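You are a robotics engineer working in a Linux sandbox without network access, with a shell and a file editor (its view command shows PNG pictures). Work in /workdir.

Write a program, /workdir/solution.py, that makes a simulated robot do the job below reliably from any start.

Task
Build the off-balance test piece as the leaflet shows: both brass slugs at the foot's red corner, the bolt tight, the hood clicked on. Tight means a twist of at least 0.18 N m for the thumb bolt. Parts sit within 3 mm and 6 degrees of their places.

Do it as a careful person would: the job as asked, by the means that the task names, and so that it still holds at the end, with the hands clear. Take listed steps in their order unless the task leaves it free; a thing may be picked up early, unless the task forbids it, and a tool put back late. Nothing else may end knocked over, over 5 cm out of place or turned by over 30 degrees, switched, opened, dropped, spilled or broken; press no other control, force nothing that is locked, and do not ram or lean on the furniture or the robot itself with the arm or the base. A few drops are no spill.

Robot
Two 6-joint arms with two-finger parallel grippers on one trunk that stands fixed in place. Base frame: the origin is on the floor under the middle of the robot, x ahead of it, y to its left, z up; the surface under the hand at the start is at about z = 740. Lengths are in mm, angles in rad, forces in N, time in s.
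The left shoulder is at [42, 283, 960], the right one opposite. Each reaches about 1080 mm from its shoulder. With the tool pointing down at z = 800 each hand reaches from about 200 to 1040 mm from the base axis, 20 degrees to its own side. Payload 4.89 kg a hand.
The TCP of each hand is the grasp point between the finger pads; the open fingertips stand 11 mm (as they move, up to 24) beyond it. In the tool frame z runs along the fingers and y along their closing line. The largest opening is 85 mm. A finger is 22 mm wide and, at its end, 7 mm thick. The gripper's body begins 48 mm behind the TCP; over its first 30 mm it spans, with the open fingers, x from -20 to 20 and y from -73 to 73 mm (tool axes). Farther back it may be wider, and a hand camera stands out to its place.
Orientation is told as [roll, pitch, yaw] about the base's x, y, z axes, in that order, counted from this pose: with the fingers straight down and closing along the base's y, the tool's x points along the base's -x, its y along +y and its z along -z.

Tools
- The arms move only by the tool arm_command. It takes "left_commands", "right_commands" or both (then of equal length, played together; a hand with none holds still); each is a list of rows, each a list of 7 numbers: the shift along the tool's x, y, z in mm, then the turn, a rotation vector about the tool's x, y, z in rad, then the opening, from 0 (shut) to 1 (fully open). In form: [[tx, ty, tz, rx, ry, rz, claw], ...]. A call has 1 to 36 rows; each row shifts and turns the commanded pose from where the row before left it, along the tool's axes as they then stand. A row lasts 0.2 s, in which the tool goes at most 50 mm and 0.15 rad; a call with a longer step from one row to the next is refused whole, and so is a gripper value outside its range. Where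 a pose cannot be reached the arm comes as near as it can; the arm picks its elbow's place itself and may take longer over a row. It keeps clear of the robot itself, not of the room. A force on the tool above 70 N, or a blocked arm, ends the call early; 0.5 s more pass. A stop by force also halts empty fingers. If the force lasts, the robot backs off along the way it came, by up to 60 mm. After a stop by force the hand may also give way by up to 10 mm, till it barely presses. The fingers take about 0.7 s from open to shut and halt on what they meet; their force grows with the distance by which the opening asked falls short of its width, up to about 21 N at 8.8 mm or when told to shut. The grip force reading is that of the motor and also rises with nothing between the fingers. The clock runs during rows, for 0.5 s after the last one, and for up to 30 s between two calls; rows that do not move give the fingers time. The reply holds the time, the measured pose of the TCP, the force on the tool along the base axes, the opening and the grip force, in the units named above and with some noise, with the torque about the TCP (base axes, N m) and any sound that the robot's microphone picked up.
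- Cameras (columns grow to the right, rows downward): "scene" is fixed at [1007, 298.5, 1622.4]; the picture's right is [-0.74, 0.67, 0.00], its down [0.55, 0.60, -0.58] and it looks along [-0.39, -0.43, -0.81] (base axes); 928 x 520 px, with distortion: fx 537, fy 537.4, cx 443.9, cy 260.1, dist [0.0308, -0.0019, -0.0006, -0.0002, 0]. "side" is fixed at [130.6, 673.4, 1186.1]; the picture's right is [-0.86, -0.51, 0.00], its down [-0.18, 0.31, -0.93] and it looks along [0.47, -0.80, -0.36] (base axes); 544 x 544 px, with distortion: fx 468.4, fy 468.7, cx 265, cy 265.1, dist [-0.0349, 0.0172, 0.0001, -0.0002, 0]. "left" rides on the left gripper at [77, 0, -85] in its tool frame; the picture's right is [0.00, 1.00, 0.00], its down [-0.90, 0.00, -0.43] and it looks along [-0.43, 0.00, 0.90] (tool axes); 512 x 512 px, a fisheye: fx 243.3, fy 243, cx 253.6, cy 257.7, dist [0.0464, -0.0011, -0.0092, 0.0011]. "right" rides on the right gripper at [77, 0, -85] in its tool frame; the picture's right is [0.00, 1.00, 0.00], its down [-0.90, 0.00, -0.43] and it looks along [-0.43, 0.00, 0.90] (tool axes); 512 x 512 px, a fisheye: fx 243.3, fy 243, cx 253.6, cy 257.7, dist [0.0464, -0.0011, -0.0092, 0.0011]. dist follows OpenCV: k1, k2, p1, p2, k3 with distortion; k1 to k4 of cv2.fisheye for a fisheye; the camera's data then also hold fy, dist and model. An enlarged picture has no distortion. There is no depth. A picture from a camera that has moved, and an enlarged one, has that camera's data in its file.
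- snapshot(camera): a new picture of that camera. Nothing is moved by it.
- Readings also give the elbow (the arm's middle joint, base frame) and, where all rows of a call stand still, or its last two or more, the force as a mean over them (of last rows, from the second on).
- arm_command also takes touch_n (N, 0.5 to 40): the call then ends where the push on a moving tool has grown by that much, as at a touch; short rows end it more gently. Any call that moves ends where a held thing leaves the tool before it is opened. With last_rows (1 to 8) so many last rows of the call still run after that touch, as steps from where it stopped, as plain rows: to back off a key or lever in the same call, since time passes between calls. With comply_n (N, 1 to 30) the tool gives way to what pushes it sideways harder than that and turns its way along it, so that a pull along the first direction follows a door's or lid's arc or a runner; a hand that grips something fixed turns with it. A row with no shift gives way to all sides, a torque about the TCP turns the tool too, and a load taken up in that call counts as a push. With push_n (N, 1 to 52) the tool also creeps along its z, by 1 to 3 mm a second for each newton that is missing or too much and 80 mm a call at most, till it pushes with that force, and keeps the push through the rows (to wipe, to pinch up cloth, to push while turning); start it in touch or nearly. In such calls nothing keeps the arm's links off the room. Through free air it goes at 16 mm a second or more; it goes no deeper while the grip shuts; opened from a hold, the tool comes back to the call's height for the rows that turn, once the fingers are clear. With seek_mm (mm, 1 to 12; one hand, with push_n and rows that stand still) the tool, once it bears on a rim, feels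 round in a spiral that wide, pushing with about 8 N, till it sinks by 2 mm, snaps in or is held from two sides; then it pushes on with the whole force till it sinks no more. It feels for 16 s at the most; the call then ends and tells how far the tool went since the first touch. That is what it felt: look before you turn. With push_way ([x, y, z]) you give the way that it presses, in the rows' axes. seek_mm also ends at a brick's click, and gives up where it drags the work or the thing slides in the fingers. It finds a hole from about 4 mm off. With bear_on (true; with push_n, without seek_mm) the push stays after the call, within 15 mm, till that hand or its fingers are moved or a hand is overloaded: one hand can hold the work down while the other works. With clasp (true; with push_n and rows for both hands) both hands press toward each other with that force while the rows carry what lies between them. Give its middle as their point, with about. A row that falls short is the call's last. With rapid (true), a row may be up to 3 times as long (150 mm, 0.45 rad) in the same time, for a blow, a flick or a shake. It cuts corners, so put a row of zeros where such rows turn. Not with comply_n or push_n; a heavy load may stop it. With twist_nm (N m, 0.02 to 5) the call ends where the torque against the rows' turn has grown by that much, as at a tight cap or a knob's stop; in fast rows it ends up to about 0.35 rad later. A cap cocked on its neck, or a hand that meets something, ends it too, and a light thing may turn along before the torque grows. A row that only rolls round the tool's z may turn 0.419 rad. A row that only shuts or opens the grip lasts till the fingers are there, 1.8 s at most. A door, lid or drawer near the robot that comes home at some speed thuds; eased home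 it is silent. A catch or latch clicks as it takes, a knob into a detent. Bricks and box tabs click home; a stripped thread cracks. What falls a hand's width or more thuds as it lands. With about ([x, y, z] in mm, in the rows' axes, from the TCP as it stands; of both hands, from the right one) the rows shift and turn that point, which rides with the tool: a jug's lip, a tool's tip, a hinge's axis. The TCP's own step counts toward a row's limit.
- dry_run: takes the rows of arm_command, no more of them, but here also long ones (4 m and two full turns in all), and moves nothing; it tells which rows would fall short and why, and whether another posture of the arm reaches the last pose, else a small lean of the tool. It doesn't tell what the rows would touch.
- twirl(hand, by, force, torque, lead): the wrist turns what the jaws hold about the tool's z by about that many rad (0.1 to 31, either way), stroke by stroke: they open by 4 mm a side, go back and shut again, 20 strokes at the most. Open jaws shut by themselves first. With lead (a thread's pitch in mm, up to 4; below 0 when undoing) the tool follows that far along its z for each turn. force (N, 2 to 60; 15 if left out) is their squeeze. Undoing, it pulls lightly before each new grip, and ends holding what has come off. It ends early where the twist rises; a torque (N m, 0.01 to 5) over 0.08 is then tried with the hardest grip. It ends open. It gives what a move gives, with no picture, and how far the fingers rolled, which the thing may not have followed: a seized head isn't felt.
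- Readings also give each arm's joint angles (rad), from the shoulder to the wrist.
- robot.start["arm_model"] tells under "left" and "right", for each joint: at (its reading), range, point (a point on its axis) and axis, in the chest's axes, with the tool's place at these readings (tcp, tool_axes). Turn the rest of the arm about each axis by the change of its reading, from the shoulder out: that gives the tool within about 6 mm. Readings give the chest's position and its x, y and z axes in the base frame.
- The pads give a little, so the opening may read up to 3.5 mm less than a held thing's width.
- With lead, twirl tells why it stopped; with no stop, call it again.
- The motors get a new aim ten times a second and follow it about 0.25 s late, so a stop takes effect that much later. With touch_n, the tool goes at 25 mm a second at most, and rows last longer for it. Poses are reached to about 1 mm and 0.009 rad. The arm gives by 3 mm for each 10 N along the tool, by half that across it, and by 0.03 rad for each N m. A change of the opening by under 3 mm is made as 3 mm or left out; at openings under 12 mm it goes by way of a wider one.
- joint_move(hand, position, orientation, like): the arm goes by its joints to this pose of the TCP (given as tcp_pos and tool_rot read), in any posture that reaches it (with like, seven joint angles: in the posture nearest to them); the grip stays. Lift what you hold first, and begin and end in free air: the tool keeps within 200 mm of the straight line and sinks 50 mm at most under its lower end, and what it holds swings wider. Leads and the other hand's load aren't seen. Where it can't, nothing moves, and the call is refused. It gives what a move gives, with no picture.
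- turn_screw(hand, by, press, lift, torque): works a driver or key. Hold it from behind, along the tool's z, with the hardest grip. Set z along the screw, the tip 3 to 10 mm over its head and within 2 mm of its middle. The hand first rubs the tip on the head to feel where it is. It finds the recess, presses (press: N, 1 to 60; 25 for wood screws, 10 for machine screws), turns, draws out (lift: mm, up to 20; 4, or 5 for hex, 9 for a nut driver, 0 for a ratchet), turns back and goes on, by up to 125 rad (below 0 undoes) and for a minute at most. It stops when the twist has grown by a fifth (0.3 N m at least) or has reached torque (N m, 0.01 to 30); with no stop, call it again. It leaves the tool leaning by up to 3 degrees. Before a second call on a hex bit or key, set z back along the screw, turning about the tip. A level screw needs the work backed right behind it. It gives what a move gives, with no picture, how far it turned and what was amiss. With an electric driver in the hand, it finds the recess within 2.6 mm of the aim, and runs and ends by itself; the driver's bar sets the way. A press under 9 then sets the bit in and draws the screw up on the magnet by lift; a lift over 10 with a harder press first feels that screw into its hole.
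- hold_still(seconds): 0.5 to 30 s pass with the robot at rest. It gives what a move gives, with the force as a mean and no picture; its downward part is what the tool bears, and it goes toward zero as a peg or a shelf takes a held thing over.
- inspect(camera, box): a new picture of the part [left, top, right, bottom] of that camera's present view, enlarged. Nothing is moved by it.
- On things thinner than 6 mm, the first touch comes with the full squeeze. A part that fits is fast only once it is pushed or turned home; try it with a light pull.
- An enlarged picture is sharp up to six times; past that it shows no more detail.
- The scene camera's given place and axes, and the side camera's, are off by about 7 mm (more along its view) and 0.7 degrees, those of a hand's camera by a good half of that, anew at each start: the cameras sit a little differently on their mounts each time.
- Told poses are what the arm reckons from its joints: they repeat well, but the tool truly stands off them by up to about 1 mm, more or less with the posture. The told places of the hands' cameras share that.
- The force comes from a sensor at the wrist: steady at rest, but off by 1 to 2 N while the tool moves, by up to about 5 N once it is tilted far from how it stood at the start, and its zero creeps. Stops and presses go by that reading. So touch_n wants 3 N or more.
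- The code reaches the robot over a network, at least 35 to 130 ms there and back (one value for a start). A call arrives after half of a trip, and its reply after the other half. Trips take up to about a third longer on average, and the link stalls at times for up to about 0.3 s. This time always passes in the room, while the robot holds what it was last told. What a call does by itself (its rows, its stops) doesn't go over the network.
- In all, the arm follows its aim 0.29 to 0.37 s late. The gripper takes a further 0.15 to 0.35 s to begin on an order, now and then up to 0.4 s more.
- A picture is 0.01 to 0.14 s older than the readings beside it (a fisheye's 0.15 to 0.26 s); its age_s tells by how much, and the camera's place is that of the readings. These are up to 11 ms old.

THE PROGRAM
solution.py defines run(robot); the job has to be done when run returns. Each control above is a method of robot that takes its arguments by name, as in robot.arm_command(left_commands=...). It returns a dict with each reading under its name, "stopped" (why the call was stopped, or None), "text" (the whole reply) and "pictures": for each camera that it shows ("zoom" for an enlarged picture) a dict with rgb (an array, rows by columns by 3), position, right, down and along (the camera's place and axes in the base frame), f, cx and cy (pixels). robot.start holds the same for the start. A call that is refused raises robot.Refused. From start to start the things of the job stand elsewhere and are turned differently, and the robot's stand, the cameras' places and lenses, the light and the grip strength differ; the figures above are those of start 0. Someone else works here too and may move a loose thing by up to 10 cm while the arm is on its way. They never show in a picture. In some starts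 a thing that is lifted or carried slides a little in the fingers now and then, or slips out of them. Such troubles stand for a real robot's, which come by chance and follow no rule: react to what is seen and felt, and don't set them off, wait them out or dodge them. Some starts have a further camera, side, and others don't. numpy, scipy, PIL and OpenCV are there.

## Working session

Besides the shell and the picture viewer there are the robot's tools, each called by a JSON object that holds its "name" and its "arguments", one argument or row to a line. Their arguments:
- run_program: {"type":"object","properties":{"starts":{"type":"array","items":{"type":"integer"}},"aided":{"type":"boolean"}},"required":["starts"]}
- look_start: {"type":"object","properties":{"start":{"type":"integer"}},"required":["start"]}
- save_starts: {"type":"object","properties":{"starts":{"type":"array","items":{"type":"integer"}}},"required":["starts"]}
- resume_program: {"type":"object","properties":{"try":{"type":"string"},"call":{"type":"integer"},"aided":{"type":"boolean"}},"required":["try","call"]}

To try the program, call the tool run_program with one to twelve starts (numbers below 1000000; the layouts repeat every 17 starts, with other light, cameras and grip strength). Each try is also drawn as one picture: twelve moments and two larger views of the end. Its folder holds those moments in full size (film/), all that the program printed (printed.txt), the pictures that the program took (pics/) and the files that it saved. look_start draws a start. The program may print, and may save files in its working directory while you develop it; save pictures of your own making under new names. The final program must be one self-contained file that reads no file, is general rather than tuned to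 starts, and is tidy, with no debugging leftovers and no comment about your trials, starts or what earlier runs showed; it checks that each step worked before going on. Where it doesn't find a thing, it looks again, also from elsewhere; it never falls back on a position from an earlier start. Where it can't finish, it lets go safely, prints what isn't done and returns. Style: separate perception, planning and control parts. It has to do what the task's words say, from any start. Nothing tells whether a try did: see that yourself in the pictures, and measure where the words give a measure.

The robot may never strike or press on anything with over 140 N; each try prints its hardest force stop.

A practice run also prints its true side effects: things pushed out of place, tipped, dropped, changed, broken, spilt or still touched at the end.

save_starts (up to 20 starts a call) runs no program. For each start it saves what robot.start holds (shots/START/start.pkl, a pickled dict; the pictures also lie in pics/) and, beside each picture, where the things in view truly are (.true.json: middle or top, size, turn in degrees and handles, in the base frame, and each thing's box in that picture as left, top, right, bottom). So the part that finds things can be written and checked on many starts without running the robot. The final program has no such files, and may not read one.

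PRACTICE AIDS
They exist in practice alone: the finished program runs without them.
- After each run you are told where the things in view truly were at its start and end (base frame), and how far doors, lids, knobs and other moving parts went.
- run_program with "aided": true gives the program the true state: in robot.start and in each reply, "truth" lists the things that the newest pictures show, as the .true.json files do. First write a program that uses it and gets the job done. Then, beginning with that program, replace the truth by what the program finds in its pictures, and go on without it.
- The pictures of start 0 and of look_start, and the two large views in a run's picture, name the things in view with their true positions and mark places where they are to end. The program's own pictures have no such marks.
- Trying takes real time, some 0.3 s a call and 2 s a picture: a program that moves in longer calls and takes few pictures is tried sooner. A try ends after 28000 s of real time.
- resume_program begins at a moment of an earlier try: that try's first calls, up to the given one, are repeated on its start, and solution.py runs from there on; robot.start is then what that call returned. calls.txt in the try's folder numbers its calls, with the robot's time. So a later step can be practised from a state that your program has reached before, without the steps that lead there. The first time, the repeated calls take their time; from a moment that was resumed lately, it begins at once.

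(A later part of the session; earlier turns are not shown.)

{"name": "run_program", "arguments": {
  "starts": [64,65,66,67,68,69,70,71],
  "aided": true
}}

```text
start 64: the program ran to its end; ended at 396 s after 152 calls; force stops 0; side effects: none; picture: runs/016_start64/film.png
truly, at the start (base frame, mm): brass slug middle [439.0, 1.0, 756.0], turned -108.0 degrees; aluminium slug middle [498.0, 114.0, 756.0], turned 177.0 degrees; aluminium slug middle [630.0, 150.0, 761.0], turned -90.0 degrees; brass slug middle [746.0, 81.0, 756.0], turned 168.0 degrees; green plastic slug middle [580.0, 150.0, 761.0], turned -90.0 degrees; green plastic slug middle [495.0, 25.0, 756.0], turned -172.0 degrees; slug carrier middle [468.0, -80.0, 759.0], turned 70.0 degrees; slug keeper middle [691.0, -3.0, 750.0], turned 81.0 degrees; six-sided sleeve middle [754.0, -99.0, 781.0], turned -140.0 degrees; end plate middle [560.0, -218.0, 751.0], turned 65.0 degrees; thumb bolt middle [651.0, -301.0, 748.0], turned -122.0 degrees; marker hood middle [509.0, -351.0, 753.0], turned 178.0 degrees; tennis ball middle [672.0, 310.0, 777.0], turned 72.0 degrees; test piece foot middle [595.0, -50.0, 762.0], turned -90.0 degrees; small red dish middle [672.0, 310.0, 750.0], turned -108.0 degrees
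truly, at the end (base frame, mm): brass slug middle [439.0, 1.0, 756.0], turned -108.0 degrees; aluminium slug middle [584.0, -62.0, 785.0], turned 157.0 degrees; aluminium slug middle [664.0, -41.0, 747.0], turned 11.0 degrees; brass slug middle [746.0, 81.0, 756.0], turned 168.0 degrees; green plastic slug middle [580.0, 150.0, 761.0], turned -90.0 degrees; green plastic slug middle [495.0, 25.0, 756.0], turned -172.0 degrees; slug carrier middle [468.0, -80.0, 759.0], turned 70.0 degrees; slug keeper middle [691.0, -3.0, 750.0], turned 82.0 degrees; six-sided sleeve middle [754.0, -99.0, 781.0], turned -140.0 degrees; end plate middle [560.0, -218.0, 751.0], turned 65.0 degrees; thumb bolt middle [651.0, -301.0, 748.0], turned -122.0 degrees; marker hood middle [509.0, -351.0, 753.0], turned 178.0 degrees; tennis ball middle [672.0, 310.0, 777.0], turned 72.0 degrees; small red dish middle [672.0, 310.0, 750.0], turned -108.0 degrees
396 The test piece is built.

start 65: the program ran to its end; ended at 383 s after 137 calls; force stops 0; side effects: none; picture: runs/016_start65/film.png
truly, at the start (base frame, mm): brass slug middle [651.0, -11.0, 756.0], turned 154.0 degrees; aluminium slug middle [490.0, 140.0, 756.0], turned 41.0 degrees; aluminium slug middle [730.0, 50.0, 761.0], turned -90.0 degrees; brass slug middle [848.0, 112.0, 756.0], turned -134.0 degrees; green plastic slug middle [546.0, 2.0, 756.0], turned -160.0 degrees; green plastic slug middle [730.0, 0.0, 761.0], turned -90.0 degrees; slug carrier middle [842.0, -48.0, 759.0], turned 46.0 degrees; slug keeper middle [941.0, -33.0, 750.0], turned 86.0 degrees; six-sided sleeve middle [769.0, -413.0, 781.0], turned -133.0 degrees; end plate middle [808.0, -156.0, 751.0], turned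 134.0 degrees; thumb bolt middle [918.0, -339.0, 748.0], turned 35.0 degrees; marker hood middle [612.0, -379.0, 753.0], turned 37.0 degrees; test piece foot middle [695.0, -150.0, 762.0], turned -90.0 degrees; tennis ball middle [805.0, 205.0, 777.0], turned 82.0 degrees; small red dish middle [805.0, 205.0, 750.0], turned -98.0 degrees
truly, at the end (base frame, mm): brass slug middle [651.0, -11.0, 756.0], turned 154.0 degrees; aluminium slug middle [984.0, -115.0, 747.0], turned -154.0 degrees; aluminium slug middle [766.0, -167.0, 747.0], turned 55.0 degrees; brass slug middle [848.0, 112.0, 756.0], turned -134.0 degrees; green plastic slug middle [546.0, 2.0, 756.0], turned -160.0 degrees; green plastic slug middle [730.0, 0.0, 761.0], turned -90.0 degrees; slug carrier middle [842.0, -48.0, 759.0], turned 46.0 degrees; slug keeper middle [941.0, -33.0, 750.0], turned 86.0 degrees; six-sided sleeve middle [769.0, -413.0, 781.0], turned -133.0 degrees; end plate middle [808.0, -156.0, 751.0], turned 134.0 degrees; thumb bolt middle [918.0, -339.0, 748.0], turned 35.0 degrees; marker hood middle [612.0, -379.0, 753.0], turned 37.0 degrees
143 the aluminium slug is not in the fingers
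352 there is no way to take hold of the aluminium slug
382 The test piece is built.

start 66: the program ran to its end; ended at 381 s after 149 calls; force stops 0; side effects: none; picture: runs/016_start66/film.png
truly, at the start (base frame, mm): brass slug middle [407.0, 101.0, 756.0], turned -137.0 degrees; aluminium slug middle [445.0, 155.0, 756.0], turned 170.0 degrees; aluminium slug middle [630.0, 200.0, 761.0], turned -90.0 degrees; brass slug middle [630.0, 250.0, 761.0], turned -90.0 degrees; green plastic slug middle [430.0, 198.0, 756.0], turned -127.0 degrees; green plastic slug middle [630.0, 150.0, 761.0], turned -90.0 degrees; slug carrier middle [647.0, -109.0, 759.0], turned 98.0 degrees; slug keeper middle [755.0, 110.0, 750.0], turned -155.0 degrees; six-sided sleeve middle [732.0, -423.0, 781.0], turned -5.0 degrees; end plate middle [494.0, -55.0, 751.0], turned 65.0 degrees; thumb bolt middle [559.0, -205.0, 748.0], turned -142.0 degrees; marker hood middle [453.0, -204.0, 753.0], turned -56.0 degrees; tennis ball middle [596.0, 384.0, 777.0], turned 53.0 degrees; small red dish middle [596.0, 384.0, 750.0], turned -127.0 degrees; test piece foot middle [595.0, 0.0, 762.0], turned -90.0 degrees
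truly, at the end (base frame, mm): brass slug middle [407.0, 101.0, 756.0], turned -137.0 degrees; aluminium slug middle [614.0, 118.0, 747.0], turned -92.0 degrees; aluminium slug middle [561.0, -170.0, 747.0], turned 151.0 degrees; brass slug middle [630.0, 250.0, 761.0], turned -90.0 degrees; green plastic slug middle [430.0, 198.0, 756.0], turned -127.0 degrees; green plastic slug middle [630.0, 150.0, 761.0], turned -90.0 degrees; slug carrier middle [647.0, -109.0, 759.0], turned 98.0 degrees; slug keeper middle [755.0, 110.0, 750.0], turned -155.0 degrees; six-sided sleeve middle [732.0, -423.0, 781.0], turned -5.0 degrees; end plate middle [493.0, -54.0, 751.0], turned 66.0 degrees; thumb bolt middle [557.0, -203.0, 748.0], turned 148.0 degrees; marker hood middle [453.0, -204.0, 753.0], turned -56.0 degrees; tennis ball middle [596.0, 384.0, 777.0], turned 53.0 degrees; small red dish middle [596.0, 384.0, 750.0], turned -127.0 degrees
381 The test piece is built.

start 67: the program ran to its end; ended at 355 s after 134 calls; force stops 0; side effects: none; picture: runs/016_start67/film.png
truly, at the start (base frame, mm): brass slug middle [575.0, -74.0, 756.0], turned -168.0 degrees; aluminium slug middle [674.0, 182.0, 756.0], turned 84.0 degrees; aluminium slug middle [889.0, 46.0, 756.0], turned 173.0 degrees; brass slug middle [870.0, 141.0, 756.0], turned 99.0 degrees; green plastic slug middle [612.0, 158.0, 756.0], turned 110.0 degrees; green plastic slug middle [829.0, 18.0, 756.0], turned -7.0 degrees; slug carrier middle [871.0, -46.0, 759.0], turned 21.0 degrees; slug keeper middle [589.0, 17.0, 750.0], turned 115.0 degrees; six-sided sleeve middle [800.0, -383.0, 781.0], turned -119.0 degrees; end plate middle [726.0, -269.0, 751.0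], turned -22.0 degrees; thumb bolt middle [844.0, -145.0, 748.0], turned 96.0 degrees; marker hood middle [650.0, -353.0, 753.0], turned -4.0 degrees; tennis ball middle [565.0, 245.0, 777.0], turned 90.0 degrees; small red dish middle [565.0, 245.0, 750.0], turned -90.0 degrees; test piece foot middle [695.0, -100.0, 762.0], turned -90.0 degrees
truly, at the end (base frame, mm): brass slug middle [575.0, -74.0, 756.0], turned -168.0 degrees; aluminium slug middle [618.0, -128.0, 747.0], turned 90.0 degrees; aluminium slug middle [932.0, -105.0, 747.0], turned 2.0 degrees; brass slug middle [870.0, 141.0, 756.0], turned 99.0 degrees; green plastic slug middle [612.0, 158.0, 756.0], turned 110.0 degrees; green plastic slug middle [829.0, 18.0, 756.0], turned -7.0 degrees; slug carrier middle [871.0, -46.0, 759.0], turned 21.0 degrees; slug keeper middle [589.0, 17.0, 750.0], turned 115.0 degrees; six-sided sleeve middle [800.0, -383.0, 781.0], turned -119.0 degrees; end plate middle [726.0, -269.0, 751.0], turned -22.0 degrees; thumb bolt middle [844.0, -145.0, 748.0], turned 98.0 degrees; marker hood middle [650.0, -353.0, 753.0], turned -4.0 degrees; tennis ball middle [565.0, 245.0, 777.0], turned 90.0 degrees; small red dish middle [565.0, 245.0, 750.0], turned -90.0 degrees
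185 the aluminium slug is not in the fingers
355 The test piece is built.

start 68: the program ran to its end; ended at 384 s after 145 calls; force stops 0; side effects: none; picture: runs/016_start68/film.png
truly, at the start (base frame, mm): brass slug middle [552.0, 38.0, 756.0], turned -107.0 degrees; aluminium slug middle [512.0, 223.0, 756.0], turned -124.0 degrees; aluminium slug middle [731.0, 128.0, 756.0], turned -49.0 degrees; brass slug middle [713.0, 267.0, 756.0], turned 38.0 degrees; green plastic slug middle [535.0, 163.0, 756.0], turned -22.0 degrees; green plastic slug middle [672.0, 122.0, 756.0], turned -159.0 degrees; slug carrier middle [674.0, -174.0, 759.0], turned 22.0 degrees; slug keeper middle [807.0, 119.0, 750.0], turned -108.0 degrees; six-sided sleeve middle [824.0, -278.0, 781.0], turned 35.0 degrees; end plate middle [478.0, -205.0, 751.0], turned 163.0 degrees; thumb bolt middle [793.0, -42.0, 748.0], turned -54.0 degrees; marker hood middle [592.0, -71.0, 753.0], turned 166.0 degrees; tennis ball middle [668.0, 444.0, 777.0], turned 110.0 degrees; test piece foot middle [645.0, 50.0, 762.0], turned -90.0 degrees; small red dish middle [668.0, 444.0, 750.0], turned -70.0 degrees
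truly, at the end (base frame, mm): brass slug middle [552.0, 38.0, 756.0], turned -107.0 degrees; aluminium slug middle [679.0, 137.0, 747.0], turned -148.0 degrees; aluminium slug middle [626.0, 128.0, 747.0], turned -170.0 degrees; brass slug middle [713.0, 267.0, 756.0], turned 38.0 degrees; green plastic slug middle [535.0, 163.0, 756.0], turned -22.0 degrees; green plastic slug middle [669.0, 119.0, 756.0], turned -159.0 degrees; slug carrier middle [674.0, -174.0, 759.0], turned 22.0 degrees; slug keeper middle [807.0, 119.0, 750.0], turned -108.0 degrees; six-sided sleeve middle [824.0, -278.0, 781.0], turned 35.0 degrees; end plate middle [478.0, -205.0, 751.0], turned 163.0 degrees; thumb bolt middle [793.0, -42.0, 748.0], turned -54.0 degrees; marker hood middle [592.0, -71.0, 753.0], turned 166.0 degrees; tennis ball middle [668.0, 444.0, 777.0], turned 110.0 degrees; small red dish middle [668.0, 444.0, 750.0], turned -70.0 degrees
384 The test piece is built.

start 69: the program ran to its end; ended at 409 s after 150 calls; force stops 0; side effects: none; picture: runs/016_start69/film.png
truly, at the start (base frame, mm): brass slug middle [580.0, 50.0, 761.0], turned -90.0 degrees; aluminium slug middle [512.0, 100.0, 756.0], turned -45.0 degrees; aluminium slug middle [630.0, 100.0, 761.0], turned -90.0 degrees; brass slug middle [549.0, 206.0, 756.0], turned -73.0 degrees; green plastic slug middle [580.0, 100.0, 761.0], turned -90.0 degrees; green plastic slug middle [683.0, 24.0, 756.0], turned 174.0 degrees; slug carrier middle [788.0, 120.0, 759.0], turned 52.0 degrees; slug keeper middle [769.0, 249.0, 750.0], turned 87.0 degrees; six-sided sleeve middle [600.0, -304.0, 781.0], turned -42.0 degrees; end plate middle [753.0, -19.0, 751.0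], turned -168.0 degrees; thumb bolt middle [723.0, -352.0, 748.0], turned -62.0 degrees; marker hood middle [456.0, -364.0, 753.0], turned 153.0 degrees; tennis ball middle [658.0, 303.0, 777.0], turned 64.0 degrees; small red dish middle [658.0, 303.0, 750.0], turned -116.0 degrees; test piece foot middle [595.0, -100.0, 762.0], turned -90.0 degrees; test piece leaflet middle [1001.0, -46.0, 873.0], turned -88.0 degrees
truly, at the end (base frame, mm): brass slug middle [580.0, 50.0, 761.0], turned -90.0 degrees; aluminium slug middle [341.0, -254.0, 747.0], turned 34.0 degrees; aluminium slug middle [704.0, -221.0, 747.0], turned -96.0 degrees; brass slug middle [549.0, 206.0, 756.0], turned -73.0 degrees; green plastic slug middle [580.0, 100.0, 761.0], turned -90.0 degrees; green plastic slug middle [683.0, 24.0, 756.0], turned 174.0 degrees; slug carrier middle [788.0, 120.0, 759.0], turned 52.0 degrees; slug keeper middle [769.0, 249.0, 750.0], turned 87.0 degrees; six-sided sleeve middle [600.0, -304.0, 781.0], turned -42.0 degrees; end plate middle [753.0, -19.0, 751.0], turned -168.0 degrees; thumb bolt middle [723.0, -352.0, 748.0], turned -62.0 degrees; marker hood middle [456.0, -364.0, 753.0], turned 153.0 degrees; tennis ball middle [658.0, 303.0, 777.0], turned 64.0 degrees; small red dish middle [658.0, 303.0, 750.0], turned -116.0 degrees
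409 The test piece is built.

start 70: the program ran to its end; ended at 395 s after 149 calls; force stops 0; side effects: none; picture: runs/016_start70/film.png
truly, at the start (base frame, mm): brass slug middle [563.0, -56.0, 756.0], turned 21.0 degrees; aluminium slug middle [379.0, 43.0, 756.0], turned -127.0 degrees; aluminium slug middle [665.0, -34.0, 756.0], turned 75.0 degrees; brass slug middle [690.0, 2.0, 756.0], turned 111.0 degrees; green plastic slug middle [452.0, -41.0, 756.0], turned -23.0 degrees; green plastic slug middle [645.0, 6.0, 756.0], turned -174.0 degrees; slug carrier middle [424.0, -169.0, 759.0], turned 140.0 degrees; slug keeper middle [378.0, 126.0, 750.0], turned -103.0 degrees; six-sided sleeve middle [699.0, -158.0, 781.0], turned 26.0 degrees; end plate middle [655.0, -466.0, 751.0], turned -47.0 degrees; thumb bolt middle [606.0, -360.0, 748.0], turned -24.0 degrees; marker hood middle [421.0, -420.0, 753.0], turned 124.0 degrees; tennis ball middle [653.0, 179.0, 777.0], turned 62.0 degrees; small red dish middle [653.0, 179.0, 750.0], turned -118.0 degrees; test piece foot middle [545.0, -150.0, 762.0], turned -90.0 degrees
truly, at the end (base frame, mm): brass slug middle [563.0, -56.0, 756.0], turned 21.0 degrees; aluminium slug middle [604.0, -126.0, 750.0], turned 77.0 degrees; aluminium slug middle [534.0, -73.0, 747.0], turned 89.0 degrees; brass slug middle [690.0, 2.0, 756.0], turned 111.0 degrees; green plastic slug middle [449.0, -38.0, 756.0], turned -22.0 degrees; green plastic slug middle [645.0, 6.0, 756.0], turned -174.0 degrees; slug carrier middle [424.0, -169.0, 759.0], turned 140.0 degrees; slug keeper middle [378.0, 126.0, 750.0], turned -103.0 degrees; six-sided sleeve middle [699.0, -158.0, 781.0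], turned 26.0 degrees; end plate middle [655.0, -466.0, 751.0], turned -47.0 degrees; thumb bolt middle [606.0, -360.0, 748.0], turned -24.0 degrees; marker hood middle [421.0, -420.0, 753.0], turned 124.0 degrees
395 The test piece is built.

start 71: the program ran to its end; ended at 412 s after 150 calls; force stops 0; side effects: none; picture: runs/016_start71/film.png
truly, at the start (base frame, mm): brass slug middle [468.0, 57.0, 756.0], turned -60.0 degrees; aluminium slug middle [530.0, 200.0, 761.0], turned -90.0 degrees; aluminium slug middle [652.0, 153.0, 756.0], turned 68.0 degrees; brass slug middle [580.0, 200.0, 761.0], turned -90.0 degrees; green plastic slug middle [497.0, 129.0, 756.0], turned -148.0 degrees; green plastic slug middle [578.0, 24.0, 747.0], turned 0.0 degrees; slug carrier middle [651.0, 8.0, 759.0], turned 49.0 degrees; slug keeper middle [743.0, 159.0, 750.0], turned -63.0 degrees; six-sided sleeve middle [762.0, -73.0, 781.0], turned -96.0 degrees; end plate middle [748.0, 34.0, 751.0], turned 177.0 degrees; thumb bolt middle [592.0, -151.0, 748.0], turned 10.0 degrees; marker hood middle [493.0, -270.0, 753.0], turned -122.0 degrees; tennis ball middle [657.0, 335.0, 777.0], turned 62.0 degrees; small red dish middle [657.0, 335.0, 750.0], turned -118.0 degrees; test piece foot middle [545.0, -50.0, 762.0], turned -90.0 degrees
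truly, at the end (base frame, mm): brass slug middle [468.0, 57.0, 756.0], turned -60.0 degrees; aluminium slug middle [615.0, -8.0, 747.0], turned 36.0 degrees; aluminium slug middle [599.0, -80.0, 751.0], turned -74.0 degrees; brass slug middle [580.0, 200.0, 761.0], turned -90.0 degrees; green plastic slug middle [497.0, 129.0, 756.0], turned -148.0 degrees; green plastic slug middle [578.0, 24.0, 747.0], turned 0.0 degrees; slug carrier middle [655.0, 9.0, 759.0], turned 54.0 degrees; slug keeper middle [743.0, 159.0, 750.0], turned -63.0 degrees; six-sided sleeve middle [762.0, -73.0, 781.0], turned -96.0 degrees; end plate middle [748.0, 34.0, 751.0], turned 177.0 degrees; thumb bolt middle [595.0, -157.0, 748.0], turned -67.0 degrees; marker hood middle [493.0, -270.0, 753.0], turned -122.0 degrees; tennis ball middle [657.0, 335.0, 777.0], turned 62.0 degrees; small red dish middle [657.0, 335.0, 750.0], turned -118.0 degrees
412 The test piece is built.
```

```bash
cd /workdir && ls && wc -l src/*
```

```text
build.sh
exp
lib.py
mont.py
pics
runs
shots
shots.sh
solution.py
src
src_014
start0
t
tools_truth.py
   20 src/00_head.py
   97 src/10_geometry.py
  246 src/20_models.py
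  585 src/30_perception.py
  273 src/40_planning.py
  148 src/50_control.py
  329 src/60_job.py
   94 src/90_debug.py
 1792 total
```

```bash
cd /workdir && cat src/00_head.py src/10_geometry.py src/20_models.py
```

```text
"""Builds the off-balance test piece.

Perception  fits edge models of the parts to the hand cameras' pictures and keeps a map of the bench.
Planning    chooses hand, grasp and path from that map, with a regrasp on the table where one is needed.
Control     moves the arms, feels the parts home and tightens the bolt.
The job     takes the leaflet's steps in their order and checks each one before the next.

Lengths are in mm and angles in rad. Poses are 4 x 4 matrices in the base frame.
"""
from contextlib import suppress
from dataclasses import dataclass, field
from functools import lru_cache

import cv2
import numpy as np
from numpy.linalg import inv, norm
from scipy.ndimage import maximum_filter1d
from scipy.spatial import ConvexHull
from scipy.spatial.transform import Rotation


# ======================================================================================================================
# Geometry
# ======================================================================================================================

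DEG = np.pi / 180
TABLE = 740.0


def pose(at=(0, 0, 0), turn=(0, 0, 0)):
    """A pose from a place and a rotation vector."""
    result = np.eye(4)
    result[:3, :3] = cv2.Rodrigues(np.array(turn, float))[0]
    result[:3, 3] = at
    return result


def shift(x=0.0, y=0.0, z=0.0):
    return pose((x, y, z))


def spin(angle):
    return pose(turn=(0, 0, angle))


def lean(angle):
    return pose(turn=(0, angle, 0))


def moved_to(frame, at):
    result = frame.copy()
    result[:3, 3] = at
    return result


def apply(frame, points):
    return np.asarray(points, float) @ frame[:3, :3].T + frame[:3, 3]


def turn_of(frame):
    return Rotation.from_matrix(frame[:3, :3]).as_rotvec()


def tilt_of(tools):
    """How far tools lean from pointing straight down."""
    return np.arccos(np.clip(-tools[..., 2, 2], -1, 1))


def wrap(angle):
    return (angle + np.pi) % (2 * np.pi) - np.pi


def circle(radius, count, start=0.0):
    angles = start + np.arange(count) * 2 * np.pi / count
    return radius * np.c_[np.cos(angles), np.sin(angles)]


def grid(*axes):
    return np.stack(np.meshgrid(*axes, indexing='ij'), -1).reshape(-1, len(axes))


@dataclass(eq=False)
class Solid:
    """A convex body, given by its corners and by its faces as rows of outward normal and offset."""
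    corners: np.ndarray
    faces: np.ndarray

    @classmethod
    def around(cls, corners):
        corners = np.array(corners, float)
        return cls(corners, np.unique(ConvexHull(corners).equations.round(6), axis=0))

    def placed(self, frame):
        return Solid(apply(frame, self.corners), self.faces @ inv(frame))

    def distance(self, points):
        """How far points lie outside; never more than they truly do."""
        return (points @ self.faces[:, :3].T + self.faces[:, 3]).max(-1)

    def hides(self, eye, points, rind=1.2):
        """Whether the sight lines from the eye to the points pass through more than the body's rind."""
        near = self.faces[:, :3] @ eye + self.faces[:, 3] + rind
        far = points @ self.faces[:, :3].T + self.faces[:, 3] + rind
        crossing = near / np.where(near == far, 1e-9, near - far)
        enter = np.where(near > 0, np.where(far < 0, crossing, 2), 0).max(1)
        leave = np.where((near <= 0) & (far > 0), crossing, 1).min(1)
        return enter < leave


def box(xs, ys, zs):
    return Solid.around(grid(xs, ys, zs))


def prism(sides, apothem, bottom, top):
    ring = circle(apothem / np.cos(np.pi / sides), sides)
    return Solid.around([(x, y, z) for x, y in ring for z in (bottom, top)])


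# ======================================================================================================================
# Models of the parts and of the hand
# ======================================================================================================================

SEEN, EDGE, GREY, PALE, WHITE, DARK, RED, ORANGE, WOOD, GOLD, YELLOW, GREEN, BLUE = (1 << bit for bit in range(13))
UP, DOWN = (0, 0, 1), (0, 0, -1)
FOOT_LEVEL = TABLE + 6
POCKETS = circle(15.3, 3)
RACK_HOLES = grid((-25, 25), (-50, 0, 50))
ARROW = ((0, 28), (6, 19.1), (2.2, 19.1), (2.2, 10), (-2.2, 10), (-2.2, 19.1), (-6, 19.1))
HOOD_MARKER = ('......', '......', '.####.', '..###.', '..#.#.', '......')


def line(start, end, normal_a, normal_b, pitch=3.5):
    """Edge samples as rows of point, tangent and the normals of the two faces that meet there."""
    start, run = np.array(start, float), np.subtract(end, start)
    count = max(1, round(norm(run) / pitch))
    return [np.r_[start + run * (k + 0.5) / count, run / norm(run), normal_a, normal_b] for k in range(count)]


def lathe(outline, hexagonal=False, at=(0, 0)):
    """The outer edges of an outline (radius, z), walked with the material on its left, swept round the z axis."""
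    outline = np.array(outline, float)
    runs = np.diff(outline, axis=0)
    normals = np.c_[runs[:, 1], -runs[:, 0]] / norm(runs, axis=1)[:, None]

    def around(radius, z, angle):
        return np.array([radius * np.cos(angle), radius * np.sin(angle), z])

    def corner(index, angle):
        return around(outline[index, 0] / np.cos(30 * DEG), outline[index, 1], angle)

    rows = []
    for i in range(1, len(outline) - 1):
        if normals[i - 1] @ runs[i] > 1e-6:
            continue
        for a in np.arange(0, 360, 60 if hexagonal else 360 / max(12, round(2.5 * outline[i, 0]))) * DEG:
            if hexagonal:
                faces = around(*normals[i - 1], a + 30 * DEG), around(*normals[i], a + 30 * DEG)
                rows += line(corner(i, a), corner(i, a + 60 * DEG), *faces)
            else:
                faces = around(*normals[i - 1], a), around(*normals[i], a)
                rows.append(np.r_[around(*outline[i], a) + (*at, 0), around(1, 0, a + 90 * DEG), *faces])
    for i in np.flatnonzero(runs[:, 1] > 2.5) if hexagonal else ():
        for a in np.arange(0, 360, 60) * DEG:
            rows += line(corner(i, a), corner(i + 1, a), around(1, 0, a - 30 * DEG), around(1, 0, a + 30 * DEG))
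    return rows


def block(radius, bottom, top, chamfer=1.0):
    """The outline of a block with chamfered rims."""
    side = [(radius, bottom + chamfer), (radius, top - chamfer)]
    if chamfer:
        side = [(radius - chamfer, bottom)] + side + [(radius - chamfer, top)]
    return [(0, bottom)] + side + [(0, top)]


def flanks(radius, bottom, top):
    """The two side lines of a cylinder that is seen from its x side."""
    return [row for y in (-radius, radius) for row in line((0, y, bottom), (0, y, top), (1, 0, 0), (1, 0, 0), 2)]


def holes(places, radius, z, face=1):
    """Countersunk holes in a face that looks up (1) or down (-1)."""
    outline = [(radius + 2, z), (radius + 1, z), (radius, z - face), (radius, z - 2 * face)]
    return [row for at in places for row in lathe(outline[::face], at=at)]


def drawn(corners, normal):
    """A polygon on a face."""
    return [row for a, b in zip(corners, corners[1:] + corners[:1]) for row in line(a, b, normal, normal)]


def oblong(half_x, half_y, z):
    return drawn([(half_x, half_y, z), (-half_x, half_y, z), (-half_x, -half_y, z), (half_x, -half_y, z)], UP)


def hex_drawn(apothem, corners):
    """A polygon on all six sides, with corners at places (across, z) of each."""
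    return [row for c, s in circle(1, 6, 30 * DEG) for row in drawn(
        [(apothem * c - across * s, apothem * s + across * c, z) for across, z in corners], (c, s, 0))]


def spots(places, z, colour, normal=UP):
    """Colour samples as rows of point, normal and the colours allowed there."""
    return [(x, y, z, *normal, colour) for x, y in places]


def hex_spots(apothem, places, colour):
    """Colour samples on all six sides, at places (across, z) of each."""
    return [(apothem * c - across * s, apothem * s + across * c, z, c, s, 0, colour)
            for c, s in circle(1, 6, 30 * DEG) for across, z in places]


def round_spots(radius, heights, colour):
    return [(radius * np.cos(a), radius * np.sin(a), z, np.cos(a), np.sin(a), 0, colour)
            for a in (-0.6, 0, 0.6) for z in heights]


def end_spots(places, height, colour):
    return spots(places, height, colour) + spots(places, 0, colour, DOWN)


@dataclass(eq=False)
class Shape:
    """A kind of thing. Its frame has the origin in the middle of its underside and a corner along x."""
    name: str
    edges: np.ndarray
    skin: np.ndarray
    solids: list
    folds: int                  # how often it looks the same in one turn about z; 0 if it is round
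    clue: tuple                 # (z, colour, mm): this colour shows within that distance of the axis at z
    marks: np.ndarray = ()      # colour samples that tell its ends and corners apart
    sockets: tuple = ()         # (x, y, z of the floor) of the holes that a slug can stand in
    tilts: tuple = (0,)         # the tilts, in degrees, in which it usually rests
    odd_tilts: tuple = ()       # those in which it may rest after a fall
    holds: tuple = ()           # (z, width) of the places where the pads can take it, the best first
    reversible: bool = False
    count: int = 1

    def __post_init__(self):
        shuffle = np.random.default_rng(0).permutation
        self.edges, self.skin = shuffle(np.float32(self.edges)), shuffle(np.float32(self.skin))
        self.marks = np.float32(self.marks).reshape(-1, 7)
        self.corners = np.vstack([solid.corners for solid in self.solids])
        self.height = self.corners[:, 2].max()
        self.middle = np.array([0, 0, self.height / 2])
        self.flip = shift(z=self.height) @ lean(np.pi)
        self.size = norm(self.corners - self.middle, axis=1).max()


def slug(name, colour, end_colour, clue):
    return Shape(
        name, lathe(block(7, 0, 32)) + flanks(7, 1, 31),
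        round_spots(7, (6, 13, 20, 27), colour) + end_spots(circle(3.5, 5), 32, end_colour),
        [prism(12, 7, 0, 32)], 0, (16, *clue), tilts=(0, 90), odd_tilts=(75, 55, 35), holds=[(23.5, 14)],
        reversible=True, count=2)


def hex_part(name, apothem, height, held_at, edges, skin, folds, clue, **more):
    more.setdefault('solids', [prism(6, apothem, 0, height)])
    return Shape(name, edges, skin, folds=folds, clue=clue, odd_tilts=(180, 90, 15, 165),
                 holds=[(held_at, 2 * apothem)], **more)


RIM = np.vstack([circle(19, 3, 60 * DEG), circle(21, 6, 30 * DEG), circle(24, 3, 60 * DEG)])
BORE = [(0, 0)]

BRASS = slug('brass slug', GOLD, GOLD | YELLOW, (GOLD, 4))
ALUMINIUM = slug('aluminium slug', GREY | WOOD | DARK, GREY, (EDGE, 8))
PLASTIC = slug('green slug', GREEN, GREEN, (GREEN, 4))
FOOT = Shape(
    'foot',
    lathe([(28, 8)] + block(28, 0, 12, 0)[2:], True) + lathe([(25.1, 12)] + block(25.1, 0, 32)[3:], True)
    + holes(POCKETS, 7.3, 32) + holes(BORE, 3.35, 32),
    spots(RIM, 32, DARK) + hex_spots(25.1, [(0, 22)], DARK),
    [prism(6, 28, 0, 12), prism(6, 25.1, 12, 32)], 1, (32, DARK, 3),
    marks=spots([(25, 0)], 32, RED) + [(28, y, z, 0.866, y / 3.4, 0, RED) for y in (-1.7, 1.7) for z in (18, 26)],
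    sockets=[(x, y, 14) for x, y in POCKETS])
CARRIER = hex_part(
    'carrier', 25.1, 36.6, 20,
    lathe(block(25.1, 0, 36.6), True) + holes(POCKETS, 7.3, 36.6) + holes(BORE, 3.35, 36.6)
    + holes(POCKETS, 7.3, 0, -1) + holes(BORE, 3.35, 0, -1) + hex_drawn(25.4, ARROW),
    end_spots(RIM, 36.6, BLUE) + hex_spots(25.1, grid((-10, 10), (9, 27)), BLUE), 3, (18, BLUE, 8),
    marks=hex_spots(25.4, grid((-3.6, 3.6), (20.8,)), PALE) + hex_spots(25.4, grid((-3.8, 3.8), (15.8,)), BLUE),
    sockets=[(x, y, 18.6) for x, y in POCKETS])
KEEPER = hex_part(
    'keeper', 25.1, 18.75, 9,
    lathe(block(25.1, 0, 18.75), True) + holes(POCKETS, 4, 18.75) + holes(BORE, 3.35, 18.75)
    + holes(POCKETS, 7.3, 0, -1) + holes(BORE, 3.35, 0, -1),
    end_spots(RIM, 18.75, WHITE) + hex_spots(25.1, [(0, 9)], WHITE), 3, (9, WHITE, 12))
SLEEVE = hex_part(
    'sleeve', 28, 82.6, 62,
    lathe([(25.4, 1), (25.4, 0)] + block(28, 0, 82.6, 0.6)[1:-1] + [(25.4, 82.6), (25.4, 81.6)], True),
    end_spots(circle(26.6, 6, 30 * DEG), 82.6, YELLOW) + hex_spots(28, grid((-8, 8), (15, 41, 68)), YELLOW),
    6, (41, YELLOW, 28), reversible=True)
END_PLATE = hex_part(
    'end plate', 28, 20.8, 11.5,
    lathe(block(25.1, 0, 20.8)[:3] + block(28, 6.2, 14.2, 0)[:-1] + block(25.1, 0, 20.8)[3:], True)
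    + holes(BORE, 3.35, 20.8) + holes(BORE, 3.35, 0, -1) + lathe([(12, 20.8), (11, 20.8), (10, 20.8)]),
    end_spots(RIM, 20.8, DARK) + hex_spots(28, [(0, 10)], DARK), 6, (10, DARK, 14),
    marks=spots(circle(8, 6), 20.8, GOLD | YELLOW) + spots(circle(8, 6), 0, DARK, DOWN),
    solids=[prism(6, 25.1, 0, 20.8), prism(6, 28, 6.2, 14.2)])
HOOD = hex_part(
    'hood', 28, 27, 13.5,
    lathe([(25.4, 1), (25.4, 0), (28, 0)] + block(28, 0, 27)[3:], True) + oblong(13.3, 13.3, 27),
    spots(circle(23, 12), 27, WHITE) + spots(circle(10, 4), 0, PALE, DOWN) + hex_spots(28, [(0, 13)], WHITE),
    1, (13, WHITE, 14),
    marks=[(4.43 * (column - 2.5), 4.43 * (2.5 - row), 27, *UP, PALE if HOOD_MARKER[row][column] == '#' else DARK)
           for row in range(1, 5) for column in range(1, 5)])
BOLT = Shape(
    'bolt',
    lathe([(0, 0), (3, 0), (3, 1)]) + flanks(3, 1, 83) + lathe(block(7, 83, 88, 0)[:3]) + flanks(7, 83, 88)
    + lathe(block(13, 88, 98, 0)) + flanks(13, 88, 98),
    round_spots(13, (91, 95), ORANGE) + spots(circle(7, 6), 98, ORANGE),
    [prism(8, 3, 0, 83), prism(12, 7, 83, 88), prism(16, 13, 88, 98)], 0, (93, ORANGE, 3),
    tilts=(83.5,), odd_tilts=(0, 180, 70, 55, 98, 112), holds=[(92.5, 26), (55, 6), (30, 6)])
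NEST = Shape(
    'nest', oblong(57.25, 47.5, 6) + lathe([(40, 6)] + block(40, 0, 14, 0)[2:]),
    spots(grid((-48, 48), (-20, 20)), 6, GREY), [box((-57.3, 57.3), (-47.5, 47.5), (0, 6)), prism(16, 40, 6, 14)],
    2, (38, DARK, 3))
RACK = Shape(
    'rack', oblong(45, 75, 12) + [row for at in RACK_HOLES for row in lathe([(9, 12), (7.8, 12), (7, 12)], at=at)],
    spots(grid((-40, -10, 10, 40), (-68, -25, 25, 68)), 12, WOOD), [box((-45, 45), (-75, 75), (0, 12))],
    2, (12, WOOD, 3), sockets=[(x, y, 5) for x, y in RACK_HOLES])
STAND = Shape(
    'bolt stand', oblong(18, 32, 4) + lathe([(11, 4)] + block(11, 0, 45)[3:]) + holes(BORE, 3.4, 45),
    spots(circle(7.5, 6), 45, GREY), [box((-18, 18), (-32, 32), (0, 4)), prism(12, 11, 4, 45)], 2, (45, DARK, 3),
    marks=spots(BORE, 45, DARK))

PARTS = (SLEEVE, CARRIER, HOOD, KEEPER, END_PLATE, BOLT, BRASS, PLASTIC, ALUMINIUM)

POINTING_DOWN = lean(np.pi)
FULLY_OPEN = 85.0
CAMERA = shift(77, 0, -85) @ lean(-25.63 * DEG) @ spin(90 * DEG)


def finger_length(opening):
    """How far the fingertips stand beyond the TCP."""
    return np.interp(opening, (0, 14, 26, 50, 56, 70, 85), (23.6, 24.2, 23.8, 20.9, 19.6, 16, 10.5))


@lru_cache(maxsize=None)
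def finger_boxes(opening):
    """Extents (x, y, z) of the pads, fingers and knuckles, in the tool's frame."""
    tip, inner = finger_length(opening), opening / 2
    one = [((-11, 11), (inner, inner + 8), (tip - 18, tip)),
           ((-11, 11), (inner, inner + 15), (tip - 42, tip - 18)),
           ((-20, 20), (inner + 2, inner + 32), (-48, tip - 42))]
    return one + [(xs, (-outer, -inner), zs) for xs, (inner, outer), zs in one]


def finger_solids(opening):
    return [box(*extents) for extents in finger_boxes(round(opening))]


@lru_cache(maxsize=None)
def hand_points(opening):
    """Points that fill the fingers, the gripper's body, the camera and the wrist, in the tool's frame."""
    body = [((-20, 20), (-73, 73), (-78, -48)), ((40, 110), (-30, 30), (-135, -72))]
    points = [[(x, y, z) for x, y in circle(45, 18) for z in range(-80, -240, -16)]]
    for xs, ys, zs in finger_boxes(opening) + body:
        pitch = 4 if zs[1] > 8 else 12
        points.append(grid(*[np.linspace(low, high, 2 + int((high - low) / pitch)) for low, high in (xs, ys, zs)]))
    return np.float32(np.vstack(points))
```

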